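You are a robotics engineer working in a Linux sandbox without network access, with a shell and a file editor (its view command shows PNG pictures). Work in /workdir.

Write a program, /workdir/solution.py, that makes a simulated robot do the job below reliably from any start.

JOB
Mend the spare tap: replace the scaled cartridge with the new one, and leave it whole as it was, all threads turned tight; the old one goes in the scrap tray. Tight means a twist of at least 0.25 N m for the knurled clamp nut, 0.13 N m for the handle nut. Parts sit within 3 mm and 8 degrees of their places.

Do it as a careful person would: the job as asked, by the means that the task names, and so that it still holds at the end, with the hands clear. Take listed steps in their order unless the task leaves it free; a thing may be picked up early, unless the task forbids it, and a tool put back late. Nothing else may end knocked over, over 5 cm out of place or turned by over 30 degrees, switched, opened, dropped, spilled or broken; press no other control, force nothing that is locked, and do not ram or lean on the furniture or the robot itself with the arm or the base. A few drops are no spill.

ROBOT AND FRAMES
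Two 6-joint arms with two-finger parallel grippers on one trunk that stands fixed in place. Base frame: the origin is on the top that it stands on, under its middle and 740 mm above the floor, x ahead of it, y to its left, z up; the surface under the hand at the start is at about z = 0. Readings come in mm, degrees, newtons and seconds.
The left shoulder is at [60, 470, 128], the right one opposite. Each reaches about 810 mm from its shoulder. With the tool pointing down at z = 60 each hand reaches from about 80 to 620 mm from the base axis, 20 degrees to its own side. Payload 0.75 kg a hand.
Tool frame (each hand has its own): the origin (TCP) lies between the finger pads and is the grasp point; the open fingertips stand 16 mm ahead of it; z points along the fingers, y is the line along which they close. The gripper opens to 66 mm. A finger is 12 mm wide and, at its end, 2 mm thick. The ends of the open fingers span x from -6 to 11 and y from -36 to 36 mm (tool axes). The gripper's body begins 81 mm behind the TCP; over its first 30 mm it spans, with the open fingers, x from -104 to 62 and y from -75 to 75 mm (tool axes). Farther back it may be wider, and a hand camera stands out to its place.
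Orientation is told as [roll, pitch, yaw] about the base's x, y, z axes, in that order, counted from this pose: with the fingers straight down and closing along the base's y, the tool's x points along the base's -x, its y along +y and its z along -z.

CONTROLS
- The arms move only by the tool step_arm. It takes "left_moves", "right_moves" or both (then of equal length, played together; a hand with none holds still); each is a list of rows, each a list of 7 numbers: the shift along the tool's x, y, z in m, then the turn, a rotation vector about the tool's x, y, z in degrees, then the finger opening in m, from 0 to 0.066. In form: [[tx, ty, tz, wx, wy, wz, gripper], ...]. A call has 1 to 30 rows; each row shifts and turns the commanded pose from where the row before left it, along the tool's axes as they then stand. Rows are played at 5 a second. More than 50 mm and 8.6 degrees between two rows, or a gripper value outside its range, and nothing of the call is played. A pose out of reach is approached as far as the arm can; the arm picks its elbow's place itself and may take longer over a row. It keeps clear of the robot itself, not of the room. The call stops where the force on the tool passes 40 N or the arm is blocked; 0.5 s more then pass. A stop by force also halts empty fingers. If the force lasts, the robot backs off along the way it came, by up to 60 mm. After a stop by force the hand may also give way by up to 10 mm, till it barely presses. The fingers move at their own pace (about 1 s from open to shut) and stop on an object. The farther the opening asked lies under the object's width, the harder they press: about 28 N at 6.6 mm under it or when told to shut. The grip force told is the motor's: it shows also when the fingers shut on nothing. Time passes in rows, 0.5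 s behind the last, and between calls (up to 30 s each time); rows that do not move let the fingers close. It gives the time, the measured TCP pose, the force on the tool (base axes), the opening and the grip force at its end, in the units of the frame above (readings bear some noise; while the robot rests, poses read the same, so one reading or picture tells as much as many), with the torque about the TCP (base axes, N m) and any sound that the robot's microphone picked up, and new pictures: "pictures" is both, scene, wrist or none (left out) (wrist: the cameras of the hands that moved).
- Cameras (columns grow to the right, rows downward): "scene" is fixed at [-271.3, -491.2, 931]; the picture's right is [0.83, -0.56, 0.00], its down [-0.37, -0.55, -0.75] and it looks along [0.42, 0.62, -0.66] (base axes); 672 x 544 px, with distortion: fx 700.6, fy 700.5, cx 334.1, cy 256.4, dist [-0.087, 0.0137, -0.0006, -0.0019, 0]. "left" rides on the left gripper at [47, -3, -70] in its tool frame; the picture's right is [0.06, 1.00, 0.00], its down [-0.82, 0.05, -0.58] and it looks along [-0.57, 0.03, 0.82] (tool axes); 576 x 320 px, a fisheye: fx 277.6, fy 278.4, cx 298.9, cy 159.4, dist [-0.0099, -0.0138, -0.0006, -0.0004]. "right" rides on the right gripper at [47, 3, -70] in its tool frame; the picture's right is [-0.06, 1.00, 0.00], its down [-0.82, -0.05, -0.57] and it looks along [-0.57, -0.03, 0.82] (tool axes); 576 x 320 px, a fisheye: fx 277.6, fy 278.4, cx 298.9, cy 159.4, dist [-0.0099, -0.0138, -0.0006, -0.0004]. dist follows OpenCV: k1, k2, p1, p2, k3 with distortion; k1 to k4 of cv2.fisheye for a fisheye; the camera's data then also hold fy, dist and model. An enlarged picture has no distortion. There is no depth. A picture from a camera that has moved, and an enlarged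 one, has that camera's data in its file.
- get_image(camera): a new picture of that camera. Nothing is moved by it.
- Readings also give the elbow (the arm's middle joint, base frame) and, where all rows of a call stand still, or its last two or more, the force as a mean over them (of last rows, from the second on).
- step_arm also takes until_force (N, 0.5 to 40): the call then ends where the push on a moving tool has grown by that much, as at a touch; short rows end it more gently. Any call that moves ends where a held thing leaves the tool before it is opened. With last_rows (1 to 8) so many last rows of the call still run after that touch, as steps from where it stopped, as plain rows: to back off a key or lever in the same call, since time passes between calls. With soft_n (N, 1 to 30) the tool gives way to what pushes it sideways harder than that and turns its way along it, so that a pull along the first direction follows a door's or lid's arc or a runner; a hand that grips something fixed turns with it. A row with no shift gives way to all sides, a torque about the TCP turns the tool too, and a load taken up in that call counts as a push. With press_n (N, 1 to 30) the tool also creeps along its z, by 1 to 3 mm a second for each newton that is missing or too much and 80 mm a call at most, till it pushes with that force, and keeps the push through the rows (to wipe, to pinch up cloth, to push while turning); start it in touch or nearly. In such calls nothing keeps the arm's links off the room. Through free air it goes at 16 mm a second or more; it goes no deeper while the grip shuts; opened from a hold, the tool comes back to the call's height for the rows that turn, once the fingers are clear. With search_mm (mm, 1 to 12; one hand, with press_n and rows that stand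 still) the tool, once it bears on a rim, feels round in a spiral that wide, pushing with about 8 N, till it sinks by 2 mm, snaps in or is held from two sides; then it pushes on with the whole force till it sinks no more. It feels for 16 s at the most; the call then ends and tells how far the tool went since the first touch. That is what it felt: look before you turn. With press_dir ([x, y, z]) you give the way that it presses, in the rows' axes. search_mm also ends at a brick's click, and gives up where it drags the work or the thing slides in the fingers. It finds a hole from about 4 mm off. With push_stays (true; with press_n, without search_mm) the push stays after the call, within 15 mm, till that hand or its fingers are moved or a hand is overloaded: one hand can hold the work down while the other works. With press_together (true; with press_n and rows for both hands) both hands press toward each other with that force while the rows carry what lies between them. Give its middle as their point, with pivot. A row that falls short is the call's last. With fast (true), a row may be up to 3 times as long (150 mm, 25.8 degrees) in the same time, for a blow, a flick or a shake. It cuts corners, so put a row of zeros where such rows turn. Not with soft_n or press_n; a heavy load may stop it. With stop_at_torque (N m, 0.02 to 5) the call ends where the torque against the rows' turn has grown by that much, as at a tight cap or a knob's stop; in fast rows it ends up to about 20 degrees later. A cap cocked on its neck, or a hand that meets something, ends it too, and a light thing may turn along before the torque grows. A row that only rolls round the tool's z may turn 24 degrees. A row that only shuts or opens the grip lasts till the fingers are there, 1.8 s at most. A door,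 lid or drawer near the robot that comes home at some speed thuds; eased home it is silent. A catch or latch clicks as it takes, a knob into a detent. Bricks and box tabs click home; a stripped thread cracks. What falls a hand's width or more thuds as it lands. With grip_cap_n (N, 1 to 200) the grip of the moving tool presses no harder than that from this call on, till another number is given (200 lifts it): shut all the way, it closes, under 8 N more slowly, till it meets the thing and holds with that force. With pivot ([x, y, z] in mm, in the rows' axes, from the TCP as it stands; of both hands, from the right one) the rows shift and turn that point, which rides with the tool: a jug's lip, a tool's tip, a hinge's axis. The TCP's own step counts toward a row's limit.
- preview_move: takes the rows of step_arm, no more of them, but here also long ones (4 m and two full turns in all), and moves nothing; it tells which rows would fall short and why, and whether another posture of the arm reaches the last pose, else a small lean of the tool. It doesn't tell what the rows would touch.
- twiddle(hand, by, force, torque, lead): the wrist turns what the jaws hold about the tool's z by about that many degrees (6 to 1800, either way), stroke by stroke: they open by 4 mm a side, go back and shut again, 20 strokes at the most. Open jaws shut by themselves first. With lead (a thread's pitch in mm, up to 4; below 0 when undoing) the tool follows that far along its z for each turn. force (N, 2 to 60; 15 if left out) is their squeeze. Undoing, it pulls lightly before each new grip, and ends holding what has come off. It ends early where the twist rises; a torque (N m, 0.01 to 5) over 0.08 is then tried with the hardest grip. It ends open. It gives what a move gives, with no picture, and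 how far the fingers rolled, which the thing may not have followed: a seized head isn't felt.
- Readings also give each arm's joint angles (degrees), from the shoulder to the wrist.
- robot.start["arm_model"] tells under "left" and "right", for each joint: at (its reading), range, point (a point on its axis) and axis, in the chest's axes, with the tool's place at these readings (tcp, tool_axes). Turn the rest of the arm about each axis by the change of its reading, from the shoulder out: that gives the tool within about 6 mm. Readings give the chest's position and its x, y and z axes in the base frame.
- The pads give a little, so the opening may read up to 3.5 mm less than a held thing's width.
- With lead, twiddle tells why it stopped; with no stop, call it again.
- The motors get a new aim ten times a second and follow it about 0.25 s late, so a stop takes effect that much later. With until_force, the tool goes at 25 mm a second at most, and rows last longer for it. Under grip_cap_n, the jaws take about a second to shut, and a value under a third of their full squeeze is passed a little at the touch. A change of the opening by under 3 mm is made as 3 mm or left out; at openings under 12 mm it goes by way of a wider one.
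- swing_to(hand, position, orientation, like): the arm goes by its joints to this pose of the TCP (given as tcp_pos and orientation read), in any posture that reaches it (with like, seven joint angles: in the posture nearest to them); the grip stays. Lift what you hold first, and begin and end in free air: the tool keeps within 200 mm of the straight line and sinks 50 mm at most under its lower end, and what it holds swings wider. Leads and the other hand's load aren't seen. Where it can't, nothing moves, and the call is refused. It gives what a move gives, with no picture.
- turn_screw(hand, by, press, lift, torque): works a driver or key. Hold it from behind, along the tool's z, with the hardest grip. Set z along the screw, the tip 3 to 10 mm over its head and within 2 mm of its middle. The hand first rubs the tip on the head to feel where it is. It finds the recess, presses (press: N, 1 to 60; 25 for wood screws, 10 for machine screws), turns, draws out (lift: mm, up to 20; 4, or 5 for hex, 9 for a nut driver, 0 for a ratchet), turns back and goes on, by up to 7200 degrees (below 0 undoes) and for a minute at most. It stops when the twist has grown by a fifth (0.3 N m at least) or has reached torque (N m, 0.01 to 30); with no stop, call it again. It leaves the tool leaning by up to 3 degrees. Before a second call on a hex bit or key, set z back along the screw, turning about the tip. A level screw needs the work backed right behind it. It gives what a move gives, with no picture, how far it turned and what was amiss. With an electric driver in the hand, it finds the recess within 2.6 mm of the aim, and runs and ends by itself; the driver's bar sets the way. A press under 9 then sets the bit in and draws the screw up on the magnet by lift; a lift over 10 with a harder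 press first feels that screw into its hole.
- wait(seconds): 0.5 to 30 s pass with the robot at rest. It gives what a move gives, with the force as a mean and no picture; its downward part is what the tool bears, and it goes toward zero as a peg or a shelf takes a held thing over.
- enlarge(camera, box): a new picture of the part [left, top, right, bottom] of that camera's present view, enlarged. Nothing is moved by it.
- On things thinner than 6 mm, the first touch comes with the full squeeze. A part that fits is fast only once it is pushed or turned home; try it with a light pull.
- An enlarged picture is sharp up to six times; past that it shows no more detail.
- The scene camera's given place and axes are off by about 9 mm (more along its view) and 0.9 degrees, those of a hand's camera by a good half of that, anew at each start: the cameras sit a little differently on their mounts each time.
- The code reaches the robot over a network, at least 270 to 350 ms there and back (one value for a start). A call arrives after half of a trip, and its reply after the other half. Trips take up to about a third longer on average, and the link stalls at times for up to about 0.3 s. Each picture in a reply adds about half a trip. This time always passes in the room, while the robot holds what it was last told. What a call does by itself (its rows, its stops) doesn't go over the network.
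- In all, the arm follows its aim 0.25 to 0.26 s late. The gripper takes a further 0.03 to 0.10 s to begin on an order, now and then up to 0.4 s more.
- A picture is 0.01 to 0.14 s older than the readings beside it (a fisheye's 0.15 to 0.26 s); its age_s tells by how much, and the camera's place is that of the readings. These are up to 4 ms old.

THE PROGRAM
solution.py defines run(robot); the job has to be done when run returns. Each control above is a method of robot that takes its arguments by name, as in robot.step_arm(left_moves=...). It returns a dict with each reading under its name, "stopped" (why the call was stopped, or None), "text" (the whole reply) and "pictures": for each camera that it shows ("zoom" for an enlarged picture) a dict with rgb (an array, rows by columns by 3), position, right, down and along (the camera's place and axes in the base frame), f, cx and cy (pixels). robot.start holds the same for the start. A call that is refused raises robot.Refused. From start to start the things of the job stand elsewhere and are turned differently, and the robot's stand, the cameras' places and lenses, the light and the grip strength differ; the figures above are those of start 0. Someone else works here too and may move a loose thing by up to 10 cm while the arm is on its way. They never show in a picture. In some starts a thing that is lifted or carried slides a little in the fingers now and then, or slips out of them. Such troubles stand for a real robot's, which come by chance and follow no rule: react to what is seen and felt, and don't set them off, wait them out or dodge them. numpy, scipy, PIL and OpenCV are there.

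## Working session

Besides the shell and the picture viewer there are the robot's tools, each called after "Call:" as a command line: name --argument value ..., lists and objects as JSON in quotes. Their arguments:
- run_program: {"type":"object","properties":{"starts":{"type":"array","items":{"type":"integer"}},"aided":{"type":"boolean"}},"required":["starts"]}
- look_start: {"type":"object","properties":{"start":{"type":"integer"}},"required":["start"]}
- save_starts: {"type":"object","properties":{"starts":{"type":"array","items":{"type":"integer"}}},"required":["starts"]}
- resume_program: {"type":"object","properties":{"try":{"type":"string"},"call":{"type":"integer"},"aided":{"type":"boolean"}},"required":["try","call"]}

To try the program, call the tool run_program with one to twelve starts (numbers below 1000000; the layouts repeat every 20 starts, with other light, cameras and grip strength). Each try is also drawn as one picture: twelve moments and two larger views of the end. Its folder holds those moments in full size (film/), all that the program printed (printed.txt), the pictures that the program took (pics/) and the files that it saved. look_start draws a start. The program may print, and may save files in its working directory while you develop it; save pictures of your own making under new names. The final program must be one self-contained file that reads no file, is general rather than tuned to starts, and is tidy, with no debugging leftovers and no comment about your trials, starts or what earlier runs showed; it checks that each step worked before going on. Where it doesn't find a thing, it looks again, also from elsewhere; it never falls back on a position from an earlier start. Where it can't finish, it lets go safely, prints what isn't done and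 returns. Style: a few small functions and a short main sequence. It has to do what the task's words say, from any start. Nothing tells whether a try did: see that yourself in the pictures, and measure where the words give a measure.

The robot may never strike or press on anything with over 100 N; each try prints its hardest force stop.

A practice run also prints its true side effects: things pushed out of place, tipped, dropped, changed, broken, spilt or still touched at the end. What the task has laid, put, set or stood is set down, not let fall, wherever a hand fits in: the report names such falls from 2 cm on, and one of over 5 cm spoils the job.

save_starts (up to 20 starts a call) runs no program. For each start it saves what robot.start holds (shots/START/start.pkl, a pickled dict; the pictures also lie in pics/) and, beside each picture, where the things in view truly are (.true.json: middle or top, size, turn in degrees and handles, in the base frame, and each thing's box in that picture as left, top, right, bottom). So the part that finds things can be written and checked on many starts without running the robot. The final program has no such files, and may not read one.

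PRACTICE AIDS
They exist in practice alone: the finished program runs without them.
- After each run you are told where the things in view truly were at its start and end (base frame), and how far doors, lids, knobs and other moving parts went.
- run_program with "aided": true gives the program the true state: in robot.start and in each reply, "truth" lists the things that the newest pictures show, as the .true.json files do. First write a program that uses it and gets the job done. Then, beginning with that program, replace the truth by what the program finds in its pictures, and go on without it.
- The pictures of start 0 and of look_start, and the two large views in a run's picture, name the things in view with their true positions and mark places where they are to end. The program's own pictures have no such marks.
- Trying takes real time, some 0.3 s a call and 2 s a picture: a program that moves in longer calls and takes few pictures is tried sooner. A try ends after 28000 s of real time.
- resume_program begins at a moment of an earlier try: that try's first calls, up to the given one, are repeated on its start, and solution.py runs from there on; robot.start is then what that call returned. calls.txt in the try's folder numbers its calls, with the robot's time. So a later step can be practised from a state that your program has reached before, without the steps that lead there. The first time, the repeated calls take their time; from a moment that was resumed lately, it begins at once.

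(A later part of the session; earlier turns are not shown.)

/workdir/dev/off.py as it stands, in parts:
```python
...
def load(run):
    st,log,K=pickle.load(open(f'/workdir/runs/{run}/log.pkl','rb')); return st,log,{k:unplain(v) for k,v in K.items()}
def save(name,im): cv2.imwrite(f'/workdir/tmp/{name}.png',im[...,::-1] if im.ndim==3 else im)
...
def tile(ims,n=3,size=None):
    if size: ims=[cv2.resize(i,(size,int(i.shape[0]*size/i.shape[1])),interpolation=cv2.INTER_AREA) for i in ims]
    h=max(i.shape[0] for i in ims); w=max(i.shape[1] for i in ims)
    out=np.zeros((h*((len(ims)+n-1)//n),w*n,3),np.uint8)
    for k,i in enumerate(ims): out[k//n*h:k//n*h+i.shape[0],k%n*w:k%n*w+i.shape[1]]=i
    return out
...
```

```bash
cd /workdir; cat dev/c2_arm.py dev/tr.py dev/e10.py
```

```text
# ---------------------------------------------------------------- the arm

JOINTS = [0, 1, 3, 4, 5, 6]
SAG = np.array([0, -0.7, -1.1, 0, 0.55, 0])              # aim minus angle, under the arm's own weight
FRICTION = np.array([0.12, 0.36, 0.3, 0.08, 0.1, 0.15])  # how far a joint trails its aim
POSTURE = np.array([(-40, 140), (-46, 70), (18, 180), (-100, 100), (8, 180)])   # the angles that keep the hand in front
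STOWED = (300, -470, 325)
OPEN = 66.0
TIPS = 16.0
SLACK = 14.0    # how much wider than a part the fingers open


def read_pose(reply, hand):
    pose = frame(*reply[f"{hand}_tcp_pos"])
    pose[:3, :3] = Rotation.from_euler("xyz", reply[f"{hand}_orientation"], degrees=True).as_matrix()
    return pose @ DOWN


def stow_right_arm(robot):
    """Takes the right hand, which is not needed, out of the left one's way."""
    way = apply(inv(read_pose(robot.wait(seconds=0.5), "right")), STOWED)
    reply = robot.step_arm(right_moves=[[*(way / 20000).tolist(), 0, 0, 0, OPEN / 1000]] * 20)
    if norm(np.subtract(reply["right_tcp_pos"], STOWED)) > 80:
        raise Trouble("the right arm is in the way")


class Arm:
    """The left arm, steered by its true pose: the readings, corrected by joint offsets that are found on the spot."""

    def __init__(self, robot):
        self.robot = robot
        model = robot.start["arm_model"]["left"]
        chest = from_axes(robot.start["chest axes"], robot.start["chest position"])
        self.home = np.array(model["at"])[JOINTS]
        self.limits = np.array(model["range"], float)[JOINTS]
        self.limits[:5] = np.clip(self.limits[:5], POSTURE[:, :1], POSTURE[:, 1:])
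        self.points = apply(chest, np.array(model["point"])[JOINTS])
        self.axes = np.array(model["axis"])[JOINTS] @ chest[:3, :3].T
        self.axes /= norm(self.axes, axis=1, keepdims=True)
        self.tool = chest @ from_axes(model["tool_axes"], model["tcp"])
        self.shoulder = self.points[0, :2]
        self.offsets = np.zeros(6)
        self.elbow_limit = 508.0    # in y: farther out, the elbow may meet the side wall
        self.opening = OPEN
        self.note(robot.start)
        self.aim = self.joints + SAG
        self.anchor()
        self.lens = {key: value for key, value in robot.start["pictures"]["left"].items() if key != "rgb"}
        self.mount = inv(self.pose) @ View(self.lens).pose

    def forward(self, joints):
        """The tool pose at these joint angles, its change per degree of each, and the elbow's place."""
        chain, points, axes = np.eye(4), [], []
        for point, axis, angle in zip(self.points, self.axes, joints - self.home):
            points.append(apply(chain, point))
            axes.append(chain[:3, :3] @ axis)
            turn = frame(0, 0, 0, *axis * angle)
            turn[:3, 3] = point - turn[:3, :3] @ point
            chain = chain @ turn
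        pose = chain @ self.tool
        return pose, np.c_[np.radians(np.cross(axes, pose[:3, 3] - points)), axes].T, points[2]

    def inverse(self, goal, joints):
        for _ in range(40):
            pose, slopes, _ = self.forward(joints)
            miss = difference(goal, pose)
            if norm(miss) < 0.005:
                return joints
            step = np.linalg.lstsq(slopes, miss, rcond=1e-4)[0]
            joints = joints + step / max(1.0, abs(step).max() / 25)
        raise Trouble("a pose is out of reach")

    def solve(self, goal, margin=0.0):
        """The joint readings at which the tool truly has this pose, so many degrees inside their limits."""
        waist = -self.outward(goal)
        joints = self.inverse(goal, np.array([waist, 0, 100, 0, 80, waist + heading(goal)])) - self.offsets
        joints[5] = wrap(joints[5])
        if (joints != joints.clip(*(self.limits + [margin, -margin]).T)).any():
            raise Trouble("a pose is out of reach")
        return joints

    def elbow_room(self, joints):
        return self.elbow_limit - self.forward(joints)[2][1]

    def reaches(self, goal):
        try:
            return self.elbow_room(self.solve(goal, margin=4.0)) > 6
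        except Trouble:
            return False

    def outward(self, pose):
        """The bearing of a place from the shoulder."""
        return bearing(pose[:2, 3] - self.shoulder)

    def note(self, reply):
        self.joints = self.inverse(read_pose(reply, "left"), np.array(reply["left_joint angles"], float)[JOINTS])
        self.width = float(reply["left_grip_width"])
        self.force, self.moment = np.array(reply["left_contact_force"]), np.array(reply["left_moment"])
        self.reply = reply

    def pose_at(self, joints):
        return self.forward(joints + self.offsets)[0]

    @property
    def pose(self):
        return self.pose_at(self.joints)

    @property
    def planned(self):
        return self.pose_at(self.plan)

    def anchor(self):
        """Plans the next way from where the arm has truly got to."""
        self.plan = self.joints
        self.aim = self.joints + SAG + np.clip(self.aim - self.joints - SAG, -FRICTION, FRICTION)

    def send(self, rows, rest, **options):
        """Plays rows, and some more that stand still."""
        rows = rows + [[0, 0, 0, 0, 0, 0, self.opening / 1000]] * rest
        for first in range(0, len(rows), 30):
            self.note(self.robot.step_arm(left_moves=rows[first:first + 30], **options))
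            if self.reply["stopped"] or "would meet" in self.reply["text"]:
                self.aim = self.joints + SAG
                self.anchor()
                raise Trouble(f"the arm was stopped ({self.reply['stopped'] or 'it would meet the robot'})")

    def play(self, aims, rest=1):
        """Runs through these joint aims, with a row for each, or more where one would be too long."""
        rows = []
        for aim in aims:
            way = difference(self.forward(aim)[0], self.forward(self.aim)[0])
            poses = [self.forward(joints)[0] for joints in np.linspace(self.aim, aim, int(max(norm(way[:3]) / 45, norm(way[3:]) / 8)) + 2)]
            for step in (numbers(inv(pose) @ after) for pose, after in zip(poses, poses[1:])):
                rows.append([*(step[:3] / 1000).tolist(), *step[3:].tolist(), self.opening / 1000])
            self.aim = aim
        self.send(rows, rest)

    def line(self, goal, pace):
        """Joint angles along the way to a pose, about pace mm apart; it bends round the shoulder, to keep the elbow in."""
        start, turn = self.planned, self.solve(goal) - self.plan
        ends = np.array([[norm(pose[:2, 3] - self.shoulder), self.outward(pose), pose[2, 3]] for pose in (start, goal)])
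        swing = abs(turn[5] - turn[0]) + abs(turn[3]) + abs(turn[1] + turn[2] + turn[4])
        count = int(max(norm(goal[:3, 3] - start[:3, 3]) / pace, swing / 6.5)) + 1
        for share in np.arange(1, count + 1) / count:
            joints = self.plan + share * turn + self.offsets
            pose = self.forward(joints)[0]
            radius, angle, z = ends[0] + share * (ends[1] - ends[0])
            for bend in range(0, 150, 3):
                pose[:3, 3] = *self.shoulder + (radius + bend) * direction(angle), z
                joints = self.inverse(pose, joints)
                if self.elbow_room(joints - self.offsets) > 0:
                    break
            yield joints - self.offsets

    def glide(self, goal, pace=30.0, rest=1):
        """Carries the plan on to a pose, with each joint's aim led by its friction."""
        lead, last, aims = self.aim - self.plan - SAG, self.plan, []
        for self.plan in list(self.line(goal, pace)):
            moving = abs(self.plan - last) > 0.04
            lead = np.where(moving, FRICTION * np.sign(self.plan - last), lead)
            last = np.where(moving, self.plan, last)
            aims.append(self.plan + SAG + lead)
        self.play(aims, rest)

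    def move(self, goal, pace=30.0, rest=1):
        """Goes to a pose through free air."""
        self.anchor()
        self.glide(goal, pace, rest)

    def travel(self, goal, height, pace=30.0):
        """Goes up to a height, across, and down to a pose."""
        way = difference(goal, self.pose)
        if norm(way[:2]) > 15 or norm(way[3:]) > 20:
            if self.pose[2, 3] < height - 5:
                self.move(self.within_reach(frame(z=height - self.pose[2, 3]) @ self.pose), pace / 2)
            if goal[2, 3] < height - 5:
                self.move(self.within_reach(frame(z=height - goal[2, 3]) @ goal), pace)
        self.move(goal, pace, rest=2)

    def within_reach(self, pose):
        """The pose, shifted toward the shoulder or away from it as far as it takes."""
        for shift in sorted(range(-200, 130, 10), key=abs):
            shifted = frame(*shift * direction(self.outward(pose))) @ pose
            if self.reaches(shifted):
                return shifted
        raise Trouble("a pose is out of reach")

    def settle(self, goal, point, within=0.35, pace=12.0):
        """Goes to a pose, then shakes the sticking wrist loose till a point of the tool stands right over its goal."""
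        self.move(goal, pace)
        for attempt in range(30):
            miss = difference(self.pose @ point, goal @ point)
            if abs(miss[2]) > 1.0 + attempt / 30 or norm(miss[:2]) > 2.5 or norm(miss[3:5]) > 0.7 or abs(miss[5]) > 0.8:
                self.move(goal, pace)
            elif norm(miss[:2]) > within * (1 + attempt / 20):
                self.kick(-miss[:2], point, 0.6)
            else:
                break
        self.anchor()

    def kick(self, shift, point, share=1.0):
        """Shifts a point of the tool sideways by the two wrist joints, with a jerk that breaks their friction."""
        here = self.pose @ point
        slopes = np.array([difference(self.pose_at(self.joints + step) @ point, here)[:2] for step in np.eye(6)[3:5]]).T
        step = np.r_[0, 0, 0, np.linalg.solve(slopes, shift), 0]
        step[abs(step) < 0.06] = 0
        self.plan = self.plan + share * step
        self.play([self.aim + share * step + 0.4 * np.sign(step), self.aim + share * step], rest=0)

    def stir(self, radius):
        """Circles and twists the aim a little, so that a part which bears on a rim slips in."""
        centre, angles = self.forward(self.aim)[0], np.arange(45, 721, 45)
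        self.play([self.inverse(frame(*radius * np.sin(np.radians(angle / 4)) * direction(angle)) @ centre
                                @ frame(rz=5 * np.sin(np.radians(angle / 2))), self.aim) for angle in angles])

    def roll(self, angle, rise=0.0):
        """Turns the last joint alone, anticlockwise from above, while the tool follows a thread."""
        count = int(abs(angle) / 20) + 1
        row = [0, 0, -rise / count / 1000, 0, 0, -angle / count, self.opening / 1000]
        change = np.linalg.solve(self.forward(self.joints)[1], [0, 0, rise, 0, 0, 0]) + [0, 0, 0, 0, 0, angle]
        self.plan, self.aim = self.plan + change, self.aim + change
        self.send([row] * count, rest=4)

    def grip(self, opening, force=200):
        self.opening = float(np.clip(opening, 0, OPEN))
        self.send([], rest=2, grip_cap_n=force)

    def look(self):
        picture = self.robot.get_image(camera="left")["pictures"]["left"]
        return View(picture, self.pose @ self.mount, self.joints)

    def zoom(self, box):
        picture = self.robot.enlarge(camera="left", box=[int(round(edge)) for edge in box])["pictures"]["zoom"]
        return View(picture, self.pose @ self.mount, self.joints)

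    def zoom_on(self, points, margin=14):
        """An enlarged picture of these points."""
        pixels = View(self.lens, self.pose @ self.mount).project(points.reshape(-1, 3))
        half = np.clip(np.ptp(pixels, axis=0).max() / 2 + margin, 48, 159)
        middle = np.clip((pixels.min(axis=0) + pixels.max(axis=0)) / 2, half, [576 - half, 320 - half])
        return self.zoom([*middle - half, *middle + half])
def traces():
    for n in ('fit_mount','find_slab','survey','close_on','inspect','loosen','sink','set_down','take_off','find_tray','tray_place','way_up','lift','drag','find_lug','pick_up','put_on','seen_on_tap','lug_side','screw_on','press_home','recognise','search','empty_hand'): trace(globals(),n,n not in('close_on','sink','set_down','take_off','lug_side','way_up','pick_up'))
    trace(Tap,'sight'); trace(Arm,'stir')
    r=Arm.roll
    def roll(a,angle,*x,**k):
        ok=r(a,angle,*x,**k); print('    roll %.1f'%angle,'Mz %.2f'%a.moment[2],'F',a.force,'w',a.width,'g',a.reply['left_grip_force'],'j7 %.1f'%a.joints[5]); return ok
    Arm.roll=roll
    rec=empty_hand
    def recover2(a,tap,part):
        G['tr']=G.get('tr',0)+1
        state(a,'TROUBLE',tap.pose); tell(a,'cartridge','nut','ring','dome','handle','tray','tap'); keep_state(a,tap,'trouble%d'%G['tr'])
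        return rec(a,tap,part)
    globals()['empty_hand']=recover2
    att=attempt
    def attempt2(step,a,tap,part):
        if 'cal' not in G: G['cal']=1; KEEP['survey']=tap.survey; KEEP['T0']=tap.pose; print('offsets',a.offsets,'slab',tap.slab.height,len(tap.slab.patches),'NEW',NEW.pose is not None,'tray',tap.tray is not None); keep_state(a,tap,'cal')
        ok=att(step,a,tap,part); keep_state(a,tap,step.__name__+' '+part.name); return ok
    globals()['attempt']=attempt2
    ch=changed
    def changed2(tap,view,before):
        KEEP.setdefault('changed',[]).append([view,before]); return ch(tap,view,before)
    globals()['changed']=changed2
    rg=recognise
    def recognise2(tap,part,place,wide,close):
        KEEP.setdefault('recognise',[]).append([part.name,tap.pose,place,list(wide),list(close)]); return rg(tap,part,place,wide,close)
    globals()['recognise']=recognise2
NAMES={'handle nut':'handle nut','handle':'tap handle','dome cover':'dome cover','stop ring':'stop ring','clamp nut':'clamp nut','old cartridge':'scaled cartridge','new cartridge':'new cartridge'}
def truth_of(a,part):
    for cam in ('scene','left'):
        for t in a.robot.get_image(camera=cam).get('truth',[]):
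            if t['name'].endswith(NAMES[part.name]): return t
def rel_truth(a,tap,part,tag):
    t=truth_of(a,part)
    if t is None: print('TRUTH',tag,part.name,'not in view'); return None
    rel=np.array(t['centre'])-[*G['t0'][:2],0]; print('TRUTH',tag,part.name,rel,'tilt',t['tilt'],'yaw',t['yaw']); return rel,t
def believed(tap,part,tag):
    p=inv(tap.pose)@part.pose; print('MINE ',tag,part.name,(p@part.middle)[:3,3],'tilt %.0f'%np.degrees(np.arccos(p[2,2].clip(-1,1))),'yaw %.0f'%heading(p))
def force_drops(robot,chance,budget):
    """chance(part, start pose, shift) -> probability of a forced drop in this call"""
    rng=np.random.default_rng(int(abs(robot.start['left_tcp_pos'][0]*10+robot.start['left_tcp_pos'][2]*1000))+G.get('seed',0))
    send=Arm.send
    def send2(a,rows,rest,**o):
        part=next((p for p in PARTS if p.held is not None),None)
        if part is not None and a.opening==0 and len(rows)>=3 and budget.get(part,0)>0:
            shift=a.pose[:3,:3]@(np.array(rows)[:,:3].sum(0)*1000)
            if norm(shift)>25 and rng.random()<chance(part,a.pose,shift):
                budget[part]-=1; k=int(rng.integers(1,len(rows)))
                send(a,rows[:k],1); print('DROP',part.name,'tool at',(inv(G['tap'].pose)@a.pose)[:3,3],'n',a.robot.n)
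                a.robot.step_arm(left_moves=[[0,0,0,0,0,0,0.066]]*3); a.robot.wait(seconds=3)
                if a.pose[2,3]<120: a.robot.step_arm(left_moves=[[0,0,-0.03,0,0,0,0.066]]*2)
                a.note(a.robot.wait(seconds=1)); a.opening=OPEN; a.aim=a.joints+SAG; a.anchor()
                rel_truth(a,G['tap'],part,'fell')
                raise Trouble('forced drop')
        return send(a,rows,rest,**o)
    Arm.send=send2
    se=search
    def search2(a,tap,part):
        pose=se(a,tap,part); old,part.pose=part.pose,pose; believed(tap,part,'found'); rel_truth(a,tap,part,'found'); part.pose=old; return pose
    globals()['search']=search2
    ft=find_tap
    def find_tap2(a):
        G['t0']=np.array([t for t in robot.start['truth'] if t['name']=='handle nut'][0]['centre']); G['tap']=ft(a); return G['tap']
    globals()['find_tap']=find_tap2
job=run
def main(robot):
    traces(); job(robot)
def run(robot): dev_run(robot,main)
```

```bash
cd /workdir; grep -n "Mishap" runs/048_start61/out.txt | head; L=$(grep -n "# 388" runs/048_start61/out.txt | cut -d: -f1); sed -n "$((L-22)),$((L+40))p" runs/048_start61/out.txt | cut -c1-200; ls runs/048_start61 | grep -v "^fit" | head -30
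```

```text
44:Mishap: the arm was stopped (stopped in row 7 (left hand): the held thing left the tool; the commanded pose is now the measured one).
122:Mishap: the arm was stopped (stopped in row 5 (left hand): the held thing left the tool; the commanded pose is now the measured one).
143:Mishap: the new cartridge was not found.
164:Mishap: the new cartridge was not found.
183:Mishap: the new cartridge was not found.
206:Mishap: the new cartridge was not found.
227:Mishap: the new cartridge was not found.
 loosen -> True n 291 t 580
take_off -> None n 293 t 586
tray_place -> [322.02 -91.46   4.     0.     0.     0.  ] n 296 t 590
   fit 9 old cartridge off [-0.95  0.21  0.02 -0.38 -0.36 -0.8 ] share 0.58
 inspect old cartridge -> True n 300 t 596
 sink -> -3.37 n 329 t 635
set_down -> None n 333 t 641
 tray_place -> [322.19 -94.11   4.     0.     0.     0.  ] n 336 t 647
find_tray -> None n 336 t 647
STATE scrap old cartridge call 336
 way_up -> ([100.6   17.76   0.05  -0.05  -0.02  76.65], [  -0.     -6.64   49.75 -113.44 -113.44  -25.15], False) n 336 t 647
  fit 10 new cartridge off [-0.03 -0.77 -1.7   0.19  0.17 -0.68] share 0.84
 close_on -> None n 351 t 674
 lift new cartridge [  -0.     -6.64   49.75 -113.44 -113.44  -25.15] -> None n 352 t 676
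    fit 11 new cartridge off [-0.03  0.21  0.79 -0.48 -0.34  0.05] share 0.74
  inspect new cartridge -> False n 356 t 684
  sink -> -1.06 n 369 t 702
 set_down -> None n 373 t 709
 way_up -> ([ -4.35 168.32  -2.06  -0.04  -0.16  72.68], [   0.      0.     51.5    46.59 -173.87   -0.  ], False) n 373 t 709
  fit 12 new cartridge off [-0.85 -0.48  0.82  0.36  0.46 -0.01] share 0.69
 close_on -> None n 383 t 735
 lift new cartridge [   0.      0.     51.5    46.59 -173.87   -0.  ] -> None n 384 t 737
  # 388 step_arm ['heard: thud', 'stopped in row 5 (left hand): the held thing left the tool; the commanded pose is now the measured one']
  set_down RAISES Trouble('the arm was stopped (stopped in row 5 (left hand): the held thing left the tool; the commanded pose is now the measured one)') n 388
 pick_up RAISES Trouble('the arm was stopped (stopped in row 5 (left hand): the held thing left the tool; the commanded pose is now the measured one)') n 388
Mishap: the arm was stopped (stopped in row 5 (left hand): the held thing left the tool; the commanded pose is now the measured one).
TROUBLE n 388 p [-270.3    15.3    95.16] tilt [-0.71  0.63] yaw 30.3 F [-0.6 -0.6  1.8] M [ 0.14 -0.04  0.04] w 0.0 dz 0.00
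STATE trouble2 call 389
empty_hand new cartridge -> False n 392 t 762
   fit 13 new cartridge off [-0.07 -0.03  0.09 -0.63 -0.27  0.08] share 0.09
 recognise new cartridge [ -6.86 167.66   0.     0.     0.     0.  ] (., .) (., .) -> ([-33.91 146.29  14.83 -13.93  88.96  12.92], 0.09) n 398 t 771
   fit 14 new cartridge off [0.01 0.   0.02 0.56 1.05 0.01] share 0.27
 recognise new cartridge [-14.83  67.92   0.     0.     0.     0.  ] (., .) (., .) -> ([ -9.14  83.7   14.63  90.65  52.85 -92.25], 0.27) n 406 t 794
   fit 15 new cartridge off [-0.12  0.01  0.02 -0.01 -0.   -0.01] share 0.00
 recognise new cartridge [104.59  36.95   0.     0.     0.     0.  ] (., .) (., .) -> ([ 84.84  53.59  14.82  10.2   89.56 -10.22], 0.00) n 412 t 810
   fit 16 new cartridge off [-0.01 -0.02  0.18 -2.53 -1.43  0.12] share 0.27
 recognise new cartridge [335.69 -66.91   0.     0.     0.     0.  ] (., .) (., .) -> ([ 365.86  -58.67   14.37  106.47   30.84 -105.73], 0.27) n 423 t 843
   fit 17 new cartridge off [-0.04 -0.02 -0.21  0.82 -1.3   0.09] share 0.36
 recognise new cartridge [289.09 165.11   0.     0.     0.     0.  ] (., .) (., .) -> ([260.47 193.59  46.64  35.72  83.36 -34.16], 0.36) n 437 t 882
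   fit 18 new cartridge off [ 0.14 -0.17  0.13 -0.05  0.21 -0.15] share 0.37
 recognise new cartridge [283.92 190.97   0.     0.     0.     0.  ] (., .) (., .) -> ([315.95 238.75  47.59  79.18  61.8  -80.05], 0.37) n 447 t 918
   fit 19 new cartridge off [ -0.17  -0.44  -1.1  -33.88   9.17   0.17] share 0.26
 recognise new cartridge [283.46 -56.99   0.     0.     0.     0.  ] (., .) (., .) -> ([259.52 -72.75  15.23 -16.1   91.26 -39.13], 0.26) n 453 t 942
   fit 20 new cartridge off [ 0.09 -0.14  0.11  1.17 -0.66  0.02] share 0.11
 recognise new cartridge [315.49 499.03   0.     0.     0.     0.  ] (., .) (., .) -> ([ 342.7   460.44   15.69 -113.87   24.47  111.44], 0.11) n 462 t 967
 search RAISES Trouble('the new cartridge was not found') n 465
Mishap: the new cartridge was not found.
TROUBLE n 465 p [-47.41 -17.86 330.49] tilt [  0.36 -32.14] yaw -90.1 F [ 5.1 -5.1  3.1] M [0.22 0.05 0.  ] w 66.0 dz -1.26
STATE trouble3 call 466
empty_hand new cartridge -> False n 469 t 991
   fit 21 new cartridge off [ 0.12 -0.03 -0.14  0.75  0.15 -0.01] share 0.11
 recognise new cartridge [ -6.86 167.66   0.     0.     0.     0.  ] (., .) (., .) -> ([-34.62 165.24  14.64  -1.55  90.05   2.74], 0.11) n 475 t 999
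   fit 22 new cartridge off [-0.1   0.09  0.35  1.71  3.29 -0.35] share 0.25
 recognise new cartridge [-15.77  67.56   0.     0.     0.     0.  ] (., .) (., .) -> ([ -8.16  84.05  16.2   88.16  55.86 -93.48], 0.25) n 483 t 1022
   fit 23 new cartridge off [ 0.02  0.   -0.    0.03 -0.01  0.01] share 0.00
 recognise new cartridge [102.69  37.56   0.     0.     0.     0.  ] (., .) (., .) -> ([ 88.73  68.6   14.8   17.4   88.79 -17.35], 0.00) n 489 t 1038
   fit 24 new cartridge off [ 0.04 -0.02  0.15 -1.28  2.3   0.09] share 0.22
 recognise new cartridge [335.61 -66.62   0.     0.     0.     0.  ] (., .) (., .) -> ([ 348.66 -118.63   13.76  -95.61   47.64  100.  ], 0.22) n 500 t 1074
   fit 25 new cartridge off [ 0.19 -0.19  0.01 -1.86 -0.25 -0.09] share 0.15
 recognise new cartridge [ 169.46 -178.18    0.      0.      0.      0.  ] (.) (.) -> ([ 112.73 -179.7    15.53  -16.27   89.67   13.17], 0.15) n 513 t 1111
   fit 26 new cartridge off [  1.21  -0.46  -0.03   1.09  -0.2  -38.83] share 0.12
 recognise new cartridge [422.2   10.75   0.     0.     0.     0.  ] (., .) (., .) -> ([445.31  15.01   0.11   0.58  -0.98 -38.8 ], 0.12) n 520 t 1126
   fit 27 new cartridge off [ -0.04   0.05   0.78  -6.08 -17.05  -0.08] share 0.39
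calls.txt
film
film.png
log.pkl
out.txt
pics
printed.txt
solution.py
state_cal.pkl
state_refit new cartridge.pkl
state_remove clamp nut.pkl
state_remove dome cover.pkl
state_remove handle nut.pkl
state_remove handle.pkl
state_remove stop ring.pkl
state_scrap old cartridge.pkl
state_trouble1.pkl
state_trouble2.pkl
state_trouble3.pkl
state_trouble4.pkl
state_trouble5.pkl
state_trouble6.pkl
state_trouble7.pkl
```

```bash
cd /workdir; cat dev/off.py tmp/q1.py tmp/ed.py dev/dbg.py; cat dev/c6_tap.py
```

```text
import sys,pickle,glob,os
ns={}
src=''.join(open(f).read() for f in sorted(glob.glob('/workdir/dev/c[0-9]*_*.py')))
exec(compile(src,'core','exec'),globals())
np.set_printoptions(precision=2, suppress=True, linewidth=160)
def unplain(v):
    if isinstance(v,tuple) and len(v)==4 and isinstance(v[0],str) and v[0]=='View': return View(v[1],v[2],v[3])
    if isinstance(v,list): return [unplain(x) for x in v]
    return v
def load(run):
    st,log,K=pickle.load(open(f'/workdir/runs/{run}/log.pkl','rb')); return st,log,{k:unplain(v) for k,v in K.items()}
def save(name,im): cv2.imwrite(f'/workdir/tmp/{name}.png',im[...,::-1] if im.ndim==3 else im)
class Fake:
    def __init__(s,st): s.start=st
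def tile(ims,n=3,size=None):
    if size: ims=[cv2.resize(i,(size,int(i.shape[0]*size/i.shape[1])),interpolation=cv2.INTER_AREA) for i in ims]
    h=max(i.shape[0] for i in ims); w=max(i.shape[1] for i in ims)
    out=np.zeros((h*((len(ims)+n-1)//n),w*n,3),np.uint8)
    for k,i in enumerate(ims): out[k//n*h:k//n*h+i.shape[0],k%n*w:k%n*w+i.shape[1]]=i
    return out
def field(v):
    if not hasattr(v,'fld'):
        s=tones(v); gx,gy=cv2.Sobel(s,-1,1,0)/8,cv2.Sobel(s,-1,0,1)/8
        xx,yy,xy=(gx*gx).sum(2),(gy*gy).sum(2),(gx*gy).sum(2)
        v.fld=np.dstack([xx-yy,2*xy])/(xx+yy+0.02**2)[...,None]
    return v.fld
def circ(r,z,n=90):
    t=np.linspace(0,2*np.pi,n,endpoint=False)[:,None]+[0,0.002]
    return np.dstack([r*np.cos(t),r*np.sin(t),np.full(t.shape,float(z))])
def cscore(V,T,r,z):
    s=0
    for v in V:
        p,n,ins=across(v,apply(T,circ(r,z))); d=np.c_[n[:,0]**2-n[:,1]**2,2*n[:,0]*n[:,1]]
        s+=np.mean((sample(field(v),p[None])[0]*d).sum(1)*ins)
    return s/len(V)
def peaks(V,T,rs,zs,n=12):
    S=np.array([[cscore(V,T,r,z) for r in rs] for z in zs]).astype(np.float32)
    m=(S==cv2.dilate(S,np.ones((7,5))))
    out=sorted([(round(float(S[i,j]),2),round(float(rs[j]),2),round(float(zs[i]),2)) for i,j in zip(*np.nonzero(m))],reverse=True)[:n]
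    return out,S
def draw(v,pieces,col=(0,255,0),im=None):
    im=v.rgb.copy() if im is None else im
    for p in v.project(pieces[:,0]):
        if abs(p).max()<5000: im[max(0,int(round(p[1]))):int(round(p[1]))+1,max(0,int(round(p[0]))):int(round(p[0]))+1]=col; cv2.circle(im,tuple(int(round(c)) for c in p),1,col,-1)
    return im
def overlay(v,shape,pose,col=(0,255,0)):
    im=v.rgb.copy()
    for p in v.project(apply(pose,shape.whole(apply(inv(pose),v.pose[:3,3])))[:,0]):
        if abs(p).max()<5000: cv2.circle(im,tuple(int(round(c)) for c in p),1,col,-1)
    return im
def fits(run):
    out=[]
    for name,vs,guess,about,spans,spread,pose,share in pickle.load(open(glob.glob(f'/workdir/runs/{run}*/fits.pkl')[0],'rb')):
        out.append(dict(name=name,views=[View({**v[1],'rgb':cv2.imdecode(v[1]['rgb'],1)},v[2],v[3]) for v in vs],guess=guess,about=about,spans=spans,spread=spread,pose=pose,share=share))
    return out
exec(open('/workdir/dev/off.py').read())
run=sys.argv[1]; a0,b0=int(sys.argv[2]),int(sys.argv[3])
st,log,K=load(run)
T=K['T0']; print('tap',T[:3,3],heading(T))
for i in range(a0-1,b0):
    n,k,r=log[i]
    if 'left_tcp_pos' in r and n=='step_arm':
        print(i+1,len(k['left_moves']),'tcp',r['left_tcp_pos'],'ori',r['left_orientation'],'J',r['left_joint angles'],'el',r['left_elbow'],'F',r['left_contact_force'],(r['stopped'] or '')[:40])
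def sub(f,a,b,n=1):
    f='/workdir/dev/'+f; s=open(f).read(); assert s.count(a)>=1,(f,a); assert n!=1 or s.count(a)==1,(f,a,s.count(a)); open(f,'w').write(s.replace(a,b))
def between(f,a,b,new):
    f='/workdir/dev/'+f; s=open(f).read(); i=s.index(a); j=s.index(b,i) if b else len(s); open(f,'w').write(s[:i]+new+s[j:])
import pickle, sys, traceback, time, functools
np.set_printoptions(precision=2, suppress=True, linewidth=170)
KEEP={}; SHOTS=[]; G={}
class Spy:
    def __init__(s,robot): s.r=robot; s.start=robot.start; s.Refused=robot.Refused; s.n=0; s.log=[]; s.t=0
    def __getattr__(s,name):
        f=getattr(s.r,name)
        def g(**k):
            r=f(**k); s.n+=1; s.t=r.get('t',s.t)
            s.log.append((name,k,{a:b for a,b in r.items() if a not in('pictures','text')}))
            if r.get('truth'): G.setdefault('truth',{}).update({t['name']:t for t in r['truth']})
            extra=[l for l in r['text'].split('\n') if l and not l.startswith(('t:','left_','right_','chest','pictures')) and 'joints allow' not in l and 'of its own' not in l and l!='taken' and 'so far' not in l]
            if extra: print('  #',s.n,name,extra)
            return r
        return g
def state(a,tag,ref=None):
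    p=a.pose if ref is None else inv(ref)@a.pose
    print(tag,'n',a.robot.n,'p',p[:3,3],'tilt',numbers(frame(rz=-heading(p))@p@DOWN)[3:5],'yaw %.1f'%heading(p),'F',a.force,'M',a.moment,'w',a.width,'dz %.2f'%(a.pose[2,3]-a.planned[2,3]))
def tell(a,*names):
    for t in a.robot.get_image(camera='scene').get('truth',[]):
        if any(n in t['name'] for n in names): print('   truth',{k:v for k,v in t.items() if k not in('box','size')})
def short(v):
    if isinstance(v,np.ndarray) and v.shape==(4,4): return str(numbers(v))
    if isinstance(v,tuple): return '('+', '.join(short(x) for x in v)+')'
    if isinstance(v,(float,np.floating)): return '%.2f'%v
    if isinstance(v,Shape): return getattr(v,'name','tap')
    if isinstance(v,(View,Arm,Tap,Slab,list,dict)) or callable(v) or type(v).__name__=='Job': return '.'
    return str(v)
def trace(owner,name,args=True):
    f=owner[name] if isinstance(owner,dict) else getattr(owner,name)
    def g(*a,**k):
        G['d']=G.get('d',0)+1
        try: r=f(*a,**k)
        except Exception as e: print(' '*G['d']+name,'RAISES',repr(e),'n',G['spy'].n); raise
        finally: G['d']-=1
        print(' '*G['d']+name,*( [short(x) for x in a if short(x)!='.'] if args else []),'->',short(r),'n',G['spy'].n,'t %.0f'%G['spy'].t); sys.stdout.flush()
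        return r
    if isinstance(owner,dict): owner[name]=g
    else: setattr(owner,name,g)
_fit=Shape.fit
def fit(self,views,guess,about,spans,spread):
    pose,share=_fit(self,views,guess,about,spans,spread)
    v=views[0]; im=v.rgb.copy()
    for p in v.project(apply(pose,self.whole(apply(inv(pose),v.pose[:3,3])))[:,0]):
        if abs(p).max()<5000: cv2.circle(im,tuple(int(round(c)) for c in p),1,(0,255,0),-1)
    k=len(SHOTS); cv2.putText(im,'%d %s %.2f n%d'%(k,getattr(self,'name','tap'),share,G['spy'].n),(5,25),0,0.8,(255,255,0),2)
    cv2.imwrite('fit%03d.jpg'%k,im[...,::-1])
    SHOTS.append((getattr(self,'name','tap'),[('View',{**x.lens,'rgb':cv2.imencode('.png',x.rgb)[1]},x.pose,x.joints) for x in views],guess,about,spans,spread,pose,share))
    print(' '*G.get('d',0)+' fit',k,getattr(self,'name','tap'),'off',numbers(inv(about)@pose@inv(guess)@about),'share %.2f'%share)
    return pose,share
Shape.fit=fit
def plain(v):
    if isinstance(v,View): return ('View',v.lens,v.pose,v.joints)
    if isinstance(v,list): return [plain(x) for x in v]
    return v
def dev_run(robot,main):
    sys.stdout=open('out.txt','w'); G['truth']={}; spy=G['spy']=Spy(robot)
    try: main(spy)
    except Exception: traceback.print_exc(file=sys.stdout)
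    finally:
        print('cpu',time.process_time())
        pickle.dump((robot.start,spy.log,{k:plain(v) for k,v in KEEP.items()}),open('log.pkl','wb')); pickle.dump(SHOTS,open('fits.pkl','wb')); sys.stdout.close(); sys.stdout=sys.__stdout__
def parts(): return {k:v for k,v in globals().items() if isinstance(v,Part)}
def keep_state(a,tap,tag):
    pickle.dump(dict(arm={k:v for k,v in a.__dict__.items() if k not in('robot','reply')},slab=tap.slab.__dict__,tap=(tap.drift,tap.on_slab,plain(tap.survey),tap.tray,tap.strays,tap.grey),
        parts={k:{x:y for x,y in v.__dict__.items() if x in('pose','held','width')} for k,v in parts().items()}),open(f'state_{tag}.pkl','wb'))
    print('STATE',tag,'call',G.get('base',0)+a.robot.n)
def restore(robot,run,tag,base=0):
    S=pickle.load(open(f'/workdir/runs/{run}/state_{tag}.pkl','rb')); G['base']=base
    a=Arm.__new__(Arm); a.__dict__.update(S['arm']); a.robot=robot; a.note(robot.wait(seconds=0.5))
    tap=Tap.__new__(Tap); tap.arm=a; tap.slab=Slab.__new__(Slab); tap.slab.__dict__.update(S['slab']); tap.drift,tap.on_slab,V,tap.tray,tap.strays,tap.grey=S['tap']; tap.survey=[View(*v[1:]) for v in V]
    for k,v in S['parts'].items(): globals()[k].__dict__.update(v)
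    return a,tap
def side(a,name,p,r=48):
    L=pickle.load(open('/workdir/shots/0/start.pkl','rb'))['pictures']['scene']
    q=apply(inv(View(L).pose),np.array(p,float)+[-10,-5,0]); c=q[:2]/q[2]*L['f']+[L['cx'],L['cy']]
    KEEP.setdefault(name,[]).append(View(a.robot.enlarge(camera='scene',box=[int(c[0]-r),int(c[1]-r),int(c[0]+r),int(c[1]+r)])['pictures']['zoom']))


# ---------------------------------------------------------------- finding the tap

FINGER = ([(12.42, 11.46, -5), (8.29, 1.94, 16)], [(8.29, -0.11, 16), (-1.65, -0.11, 16), (-12.56, 2.96, -15)])


def overlooking(place, height, yaw):
    """The tool pose from which the hand camera has a free view of a place on the table."""
    return hanging(*place - direction(yaw) * (0.33 * height - 22), height, yaw)


def look_down(arm, place):
    arm.travel(arm.within_reach(overlooking(place, 270, arm.outward(frame(*place)))), 270)
    return arm.look()


def fit_mount(arm):
    """Corrects the camera's mount by the outline of the open fingers; tells whether that worked."""
    view = arm.zoom([175, 55, 435, 315])
    view.pose = arm.mount
    finger = np.concatenate([polyline(chain) for chain in FINGER]) + [0, arm.width / 2, 0]
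    fingers, share = fit_outline([view], lambda _: np.concatenate([finger, finger * [1, -1, 1]]), np.eye(4), np.eye(4),
                                 [10, 10, 10, 0, 0, 0], [4, 4, 4, 0.3, 0.3, 0.6])
    if share > 0.6:
        arm.mount = inv(fingers) @ arm.mount
    return share > 0.6


def find_slab(arm):
    for place in ((280, 220), (280, 400), (280, 40), (430, 220), (130, 150)):
        middle = Slab(place).middle(look_down(arm, np.array(place, float)))
        if middle is not None:
            return Slab(middle).middle(look_down(arm, middle))


def circle_round(arm, middle):
    """Views of a place from many sides, heights and leans."""
    for yaw, height, pitch in ((0, 290, 0), (50, 245, -12), (100, 285, 8), (75, 240, 0), (20, 240, 10),
                               (-20, 250, -15), (-60, 290, -5), (-100, 245, 0), (-130, 270, -12)):
        back = 40 + np.tan(np.radians(pitch)) * (height - 60)
        arm.move(arm.within_reach(hanging(*middle - direction(yaw) * back, height, yaw, pitch)), rest=2)
        yield arm.look()


class Tap:
    """The tap's pose: the origin on the table under its axis, y along the spout. Its slab keeps it up to date.

    survey holds views of the table round it as it was at first, tray the place of the scrap tray,
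    strays the spots where something unknown was felt, and grey the warmth that colourless things have in the pictures.
    """

    def __init__(self, arm):
        self.arm, self.drift, self.survey, self.tray, self.strays = arm, np.eye(4), [], None, []
        middle = find_slab(arm)
        if middle is None:
            raise Trouble("the tap was not found")
        if not fit_mount(arm):
            raise Trouble("the fingers were not seen")
        self.slab, views = Slab(middle), list(circle_round(arm, middle))
        self.slab.calibrate(arm, views)
        speckles = self.slab.points(list(self.slab.patches))
        self.grey = np.median([sample(warmth(view), view.project(speckles[None])) for view in views])
        guess = frame(*speckles[:, :2].mean(axis=0))
        self.on_slab, rough = TAP_ON_SLAB.fit(views, guess, guess @ frame(z=140), [70, 70, 0, 0, 0, 180], [5, 5, 1, 0.1, 0.1, 5])
        views = [self.close_up(yaw) for yaw in (-90, 0, 90)]
        self.on_slab, share = WHOLE_TAP.fit(views, self.on_slab, self.on_slab @ frame(z=140), [2, 2, 0, 0, 0, 0],
                                            [3, 3, 1, 0.02, 0.02, 0.05])
        if rough < 0.45 or share < 0.3:
            raise Trouble("the tap was not recognised")
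        arm.elbow_limit = max(arm.elbow_limit, self.pose[1, 3] + 340)

    @property
    def pose(self):
        return self.drift @ self.on_slab

    def bears(self, part):
        """Tells whether a part is known to be upright on the tap's axis."""
        return part.held is None and part.pose is not None and norm((part.pose - self.pose)[:2, 3]) < 12 and part.pose[2, 2] > 0.95

    def off_slab(self, points):
        """How far points lie outside the slab's rim in the plan; below 0 inside."""
        return (abs(apply(inv(self.pose), points)[..., :2] - [0, 20]) - [70, 100]).max(axis=-1)

    def close_up(self, yaw):
        self.arm.move(self.pose @ hanging(0, 0, 225, yaw), rest=2)
        self.sight()
        view = self.arm.zoom_on(apply(self.pose, np.concatenate([circle(28, 110), circle(30, 183)])))
        view.pose = inv(self.drift) @ view.pose
        return view

    def sight(self):
        """Takes the tap's pose anew from where the hand is."""
        view = self.arm.look()
        for locate in (self.slab.locate, self.slab.locate_far):
            before, camera = self.pose, locate(view.lens, inv(self.drift) @ view.pose)
            if camera is not None:
                self.drift = view.pose @ inv(camera)
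                if norm(difference(self.pose, before)) < 15:
                    return self.pose
                break
        raise Trouble("the tap is not where it was")
```

```bash
cd /workdir; cat > tmp/v1.py <<'E'
exec(open('/workdir/dev/off.py').read())
run=sys.argv[1]
st,log,K=load(run)
R=K['recognise']
ims=[]
for k in map(int,sys.argv[2:]):
    name,T,place,wide,close=R[k]
    print(name,place[:3,3])
    for w,c in zip(wide,close): ims+=[cv2.resize(w.rgb,(576,320)),cv2.resize(c.rgb,(320,320))]
rows=[np.hstack(ims[i:i+2]) for i in range(0,len(ims),2)]
save('a',np.vstack(rows))
E
rm -f tmp/a.png; python3 tmp/v1.py 048_start61 2
```

```text
new cartridge [-14.83  67.92   0.  ]
```

View /workdir/tmp/a.png

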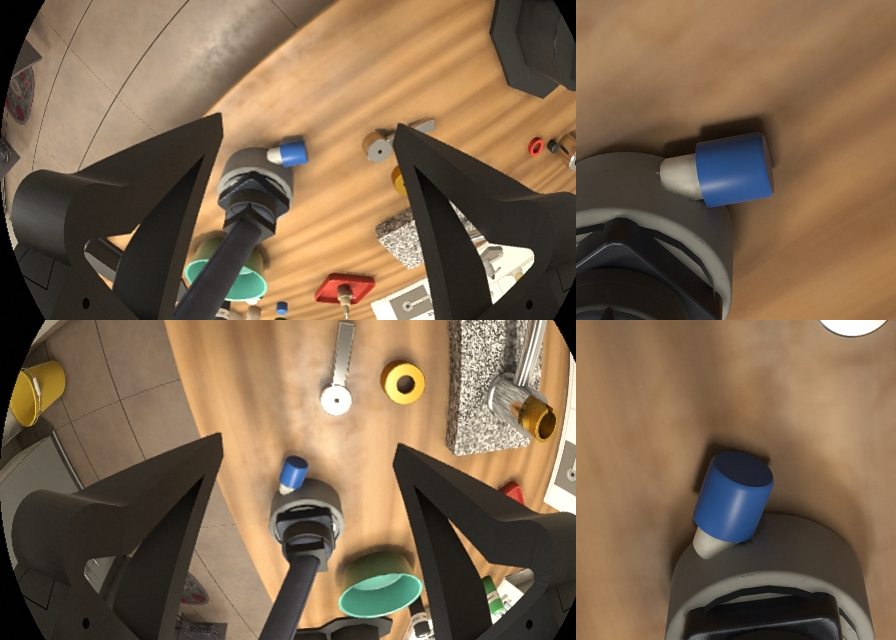

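```bash
cd /workdir; L=$(grep -n "# 142" runs/048_start66/out.txt | cut -d: -f1); sed -n "$((L-6)),$((L+30))p" runs/048_start66/out.txt | cut -c1-180; echo ....; L=$(grep -n "STATE refit dome" runs/048_start66/out.txt | cut -d: -f1); sed -n "$L,\$p" runs/048_start66/out.txt | grep -v "^STATE" | cut -c1-170 | head -70
```

```text
set_down -> None n 124 t 263
STATE remove handle nut call 124
 sight -> [270.08 152.69  -0.09  -0.01  -0.12  -0.1 ] n 128 t 271
 close_on -> None n 135 t 282
 loosen -> True n 139 t 287
take_off -> None n 141 t 291
  # 142 step_arm ['heard: thud', 'stopped in row 10 (left hand): the held thing left the tool; the commanded pose is now the measured one']
 set_down RAISES Trouble('the arm was stopped (stopped in row 10 (left hand): the held thing left the tool; the commanded pose is now the measured one)') n 142
Mishap: the arm was stopped (stopped in row 10 (left hand): the held thing left the tool; the commanded pose is now the measured one).
TROUBLE n 142 p [-222.07    2.44  230.65] tilt [-0.19  7.91] yaw 50.3 F [-0.3 -1.8  1.2] M [ 0.18  0.02 -0.05] w 0.0 dz 0.00
STATE trouble1 call 143
empty_hand handle -> False n 146 t 300
 recognise handle [ 67.16 178.97   0.     0.     0.     0.  ] (., .) (., .) -> (None, 0) n 153 t 314
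 recognise handle [ 38.35 222.1    0.     0.     0.     0.  ] (., .) (., .) -> ([ 11.57 237.06  18.73  63.93  74.73 -69.2 ], 0.52) n 165 t 348
search handle -> [ 11.57 237.06  18.73  63.93  74.73 -69.2 ] n 165 t 348
STATE remove handle call 165
 sight -> [269.79 153.01  -0.33   0.02  -0.07  -0.15] n 168 t 362
 close_on -> None n 181 t 380
  # 182 step_arm ['heard: pop']
 loosen -> True n 184 t 384
take_off -> None n 186 t 389
   fit 5 dome cover off [ 0.43  0.33 -1.46  0.05 -0.41 -0.  ] share 0.83
 inspect dome cover -> True n 189 t 395
 sink -> 0.25 n 199 t 409
set_down -> None n 203 t 415
STATE remove dome cover call 203
 sight -> [269.76 152.76  -0.1    0.02  -0.06  -0.1 ] n 207 t 423
 close_on -> None n 211 t 430
 loosen -> True n 215 t 435
take_off -> None n 217 t 440
   fit 6 stop ring off [-0.98  0.39 -0.3   0.05 -0.25 -0.  ] share 0.79
 inspect stop ring -> True n 220 t 446
 sink -> 0.33 n 228 t 457
set_down -> None n 232 t 465
STATE remove stop ring call 232
    roll -306.8 Mz 0.01 F [-1.9  4.1 -1.2] w 66.1 g 0.0 j7 -159.0
 sight -> [269.73 152.71  -0.15  -0.07  -0.    -0.07] n 237 t 478
....
 way_up -> ([ 11.57 237.06  18.73  63.93  74.73 -69.2 ], [-13.    69.    14.7   69.28  69.28  69.28], False) n 705 t 1205
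  fit 36 handle off [ -8.38  -1.51 -22.25  -3.56  42.98  -0.06] share 0.69
  fit 37 handle off [ -9.56  -0.51 -23.17  -3.55  45.73   0.12] share 0.51
 way_up -> ([ 13.69 236.46  17.88  35.52 102.67 -99.8 ], [-7.8  -6.95 11.   55.59 87.26 87.26], False) n 710 t 1222
  fit 38 handle off [-20.78  -1.53  -9.21  -2.8   38.78  -0.23] share 0.71
  fit 39 handle off [-24.71  -0.99  -9.05  -3.45  45.89  -0.45] share 0.46
 way_up -> None n 714 t 1233
  sink -> 1.77 n 732 t 1272
   recognise handle [ 60.56 225.56   0.     0.     0.     0.  ] (., .) (., .) -> ([ 53.16 234.39  15.68  64.17  73.99 -69.15], 0.50) n 743 t 1298
  search handle -> [ 53.16 234.39  15.68  64.17  73.99 -69.15] n 743 t 1298
 drag handle -> None n 743 t 1298
 way_up -> ([ 53.16 234.39  15.68  64.17  73.99 -69.15], [-13.    69.    14.7   69.28  69.28  69.28], False) n 743 t 1298
  fit 40 handle off [-10.29  -2.   -21.73  -3.36  44.36  -0.5 ] share 0.71
  fit 41 handle off [-0.02 -0.15 -3.1  -0.7   5.98 -0.32] share 0.50
 way_up -> ([  53.76  233.46   15.96   35.2   102.87 -100.88], [-7.8  -6.95 11.   55.59 87.26 87.26], False) n 746 t 1316
  fit 42 handle off [-20.79  -1.38  -7.43  -2.68  40.64  -0.27] share 0.84
  fit 43 handle off [-1.82  0.82 -0.92 -0.37  4.56 -0.18] share 0.44
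 way_up -> ([  54.02  233.52   16.7    -3.16  124.65 -125.33], [  -2.55   -9.5    18.72 -118.88  -91.22  -43.27], False) n 750 t 1328
 pick_up RAISES Trouble('a pose is out of reach') n 751
Mishap: a pose is out of reach.
TROUBLE n 751 p [-196.79   60.06  223.27] tilt [  0.38 -24.05] yaw -176.5 F [ 1.2 -1.2 -4.2] M [-0.19  0.    0.08] w 65.5 dz -2.39
empty_hand handle -> False n 755 t 1342
 recognise handle [ 55.2  222.39   0.     0.     0.     0.  ] (., .) (., .) -> ([ 55.17 212.99  17.61 -70.37 -67.44 -61.89], 0.52) n 763 t 1364
search handle -> [ 55.17 212.99  17.61 -70.37 -67.44 -61.89] n 763 t 1364
 way_up -> ([ 55.17 212.99  17.61 -70.37 -67.44 -61.89], [ 13.    69.    14.7  -69.28 -69.28  69.28], False) n 763 t 1364
  fit 44 handle off [ 0.16 -0.66  3.38  0.61 -7.67 -0.15] share 0.51
  fit 45 handle off [ -9.2   -1.83 -20.74  -1.64  40.61  -0.32] share 0.61
 way_up -> ([ 54.58 233.68  16.88  36.93 101.8  -99.63], [-7.8  -6.95 11.   55.59 87.26 87.26], False) n 766 t 1383
  fit 46 handle off [-20.74  -1.75  -9.22  -2.73  39.93  -0.16] share 0.81
  fit 47 handle off [-24.59  -0.85  -9.14  -2.94  46.74  -0.17] share 0.61
 way_up -> None n 770 t 1396
  sink -> 2.46 n 783 t 1428
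   recognise handle [101.84 222.27   0.     0.     0.     0.  ] (., .) (., .) -> ([ 97.39 232.79  17.33  63.91  75.33 -70.54], 0.44) n 794 t 1452
   recognise handle [137.79 224.23   0.     0.     0.     0.  ] (., .) (., .) -> ([ 98.31 211.33  16.25 -70.66 -67.54 -62.31], 0.52) n 803 t 1479
  search handle -> [ 98.31 211.33  16.25 -70.66 -67.54 -62.31] n 803 t 1479
 drag handle -> None n 803 t 1479
 way_up -> ([ 98.31 211.33  16.25 -70.66 -67.54 -62.31], [ 10.    -3.    11.   -69.28 -69.28  69.28], False) n 803 t 1479
  fit 48 handle off [-11.62  -1.68 -21.69  -2.11  45.08  -0.98] share 0.44
  fit 49 handle off [ -7.84  -2.37 -18.08  -1.53  35.99  -0.73] share 0.50
 way_up -> ([ 98.42 210.67  16.5  -86.06 -33.18 -28.23], [  7.8   -6.95  11.   -79.33 -50.54  50.54], False) n 807 t 1503
  fit 50 handle off [-25.68  -1.32  -6.48  -2.4   48.07  -0.21] share 0.52
  fit 51 handle off [-21.05  -1.83  -6.87  -1.6   39.93  -0.16] share 0.65
 way_up -> ([  97.14  231.68   16.69   -4.4   125.52 -126.42], [  -2.55   -9.5    18.72 -118.88  -91.22  -43.27], False) n 811 t 1514
 pick_up RAISES Trouble('a pose is out of reach') n 812
Mishap: a pose is out of reach.
TROUBLE n 812 p [-150.05   73.71  222.19] tilt [  0.58 -26.48] yaw -177.1 F [-0.1 -0.6 -4.8] M [-0.22 -0.07  0.05] w 65.5 dz -3.36
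empty_hand handle -> False n 816 t 1524
 recognise handle [ 97.36 220.46   0.     0.     0.     0.  ] (., .) (., .) -> ([ 97.33 232.84  16.96  64.    74.74 -70.24], 0.43) n 824 t 1545
 recognise handle [136.93 224.41   0.     0.     0.     0.  ] (., .) (., .) -> ([ 98.33 211.42  15.79 -70.82 -67.37 -61.92], 0.51) n 833 t 1572
search handle -> [ 98.33 211.42  15.79 -70.82 -67.37 -61.92] n 833 t 1572
 way_up -> ([ 98.33 211.42  15.79 -70.82 -67.37 -61.92], [ 10.    -3.    11.   -69.28 -69.28  69.28], False) n 833 t 1572
  fit 52 handle off [-11.99  -1.69 -21.48  -2.2   45.52  -0.78] share 0.40
  fit 53 handle off [-10.45  -2.72 -20.21  -2.03  42.08  -0.83] share 0.51
 way_up -> ([  97.27  231.58   15.94   35.77  101.95 -101.58], [-7.8  -6.95 11.   55.59 87.26 87.26], False) n 837 t 1595
  fit 54 handle off [-22.47  -1.15  -7.73  -2.05  43.15  -0.43] share 0.66
  fit 55 handle off [-21.74  -0.03  -7.71  -1.91  41.81  -0.36] share 0.43
 way_up -> ([  97.18  231.58   16.58   -5.16  125.54 -126.88], [  -2.55   -9.5    18.72 -118.88  -91.22  -43.27], False) n 841 t 1607
 pick_up RAISES Trouble('a pose is out of reach') n 842
Mishap: a pose is out of reach.
TROUBLE n 842 p [-151.85   71.7   222.08] tilt [  0.47 -23.97] yaw -176.7 F [ 0.3 -1.4 -4.2] M [-0.2  -0.07  0.1 ] w 66.1 dz -3.47
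empty_hand handle -> False n 846 t 1621
 recognise handle [ 97.08 220.23   0.     0.     0.     0.  ] (., .) (., .) -> ([ 97.03 234.37  16.81  67.13  74.95 -69.56], 0.39) n 854 t 1642
 recognise handle [138.47 222.73   0.     0.     0.     0.  ] (., .) (., .) -> ([ 97.57 232.23  17.77  64.33  74.67 -70.06], 0.56) n 863 t 1669
search handle -> [ 97.57 232.23  17.77  64.33  74.67 -70.06] n 863 t 1669
 way_up -> ([ 97.57 232.23  17.77  64.33  74.67 -70.06], [-10.    -3.    11.    69.28  69.28  69.28], False) n 863 t 1669
  fit 56 handle off [-11.41  -1.33 -22.66  -2.79  44.92  -0.18] share 0.52
  fit 57 handle off [-0.09  0.33 -0.85 -0.23  0.6  -0.16] share 0.37
 way_up -> ([  97.66  231.7    17.17   34.78  104.27 -101.78], [-7.8  -6.95 11.   55.59 87.26 87.26], False) n 867 t 1693
  fit 58 handle off [-17.86  -0.91  -7.77  -1.92  34.49  -0.08] share 0.78
  fit 59 handle off [-23.85  -0.38  -7.76  -2.7   45.    -0.03] share 0.58
```

```bash
cd /workdir; cat > tmp/v2.py <<'E'
import sys,cv2,numpy as np
exec(open('/workdir/dev/off.py').read())
run=sys.argv[1]
ims=[cv2.imread(f'/workdir/runs/{run}/fit{int(k):03d}.jpg')[...,::-1] for k in sys.argv[2:]]
save('a',tile(ims,3,400))
E
rm -f tmp/a.png; python3 tmp/v2.py 048_start66 36 38 39 40 42 46; tail -5 runs/048_start66/out.txt | cut -c1-200
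```

```text
TROUBLE n 1007 p [-114.99  -73.68   51.76] tilt [-0.41 51.27] yaw -60.1 F [-3.3  5.8 -0.5] M [-0.18 -0.13  0.07] w 66.1 dz -1.05
STATE trouble7 call 1008
 empty_hand RAISES Trouble('a pose is out of reach') n 1009
Not done: refit the handle, refit the handle nut.
cpu 315.74853231
```

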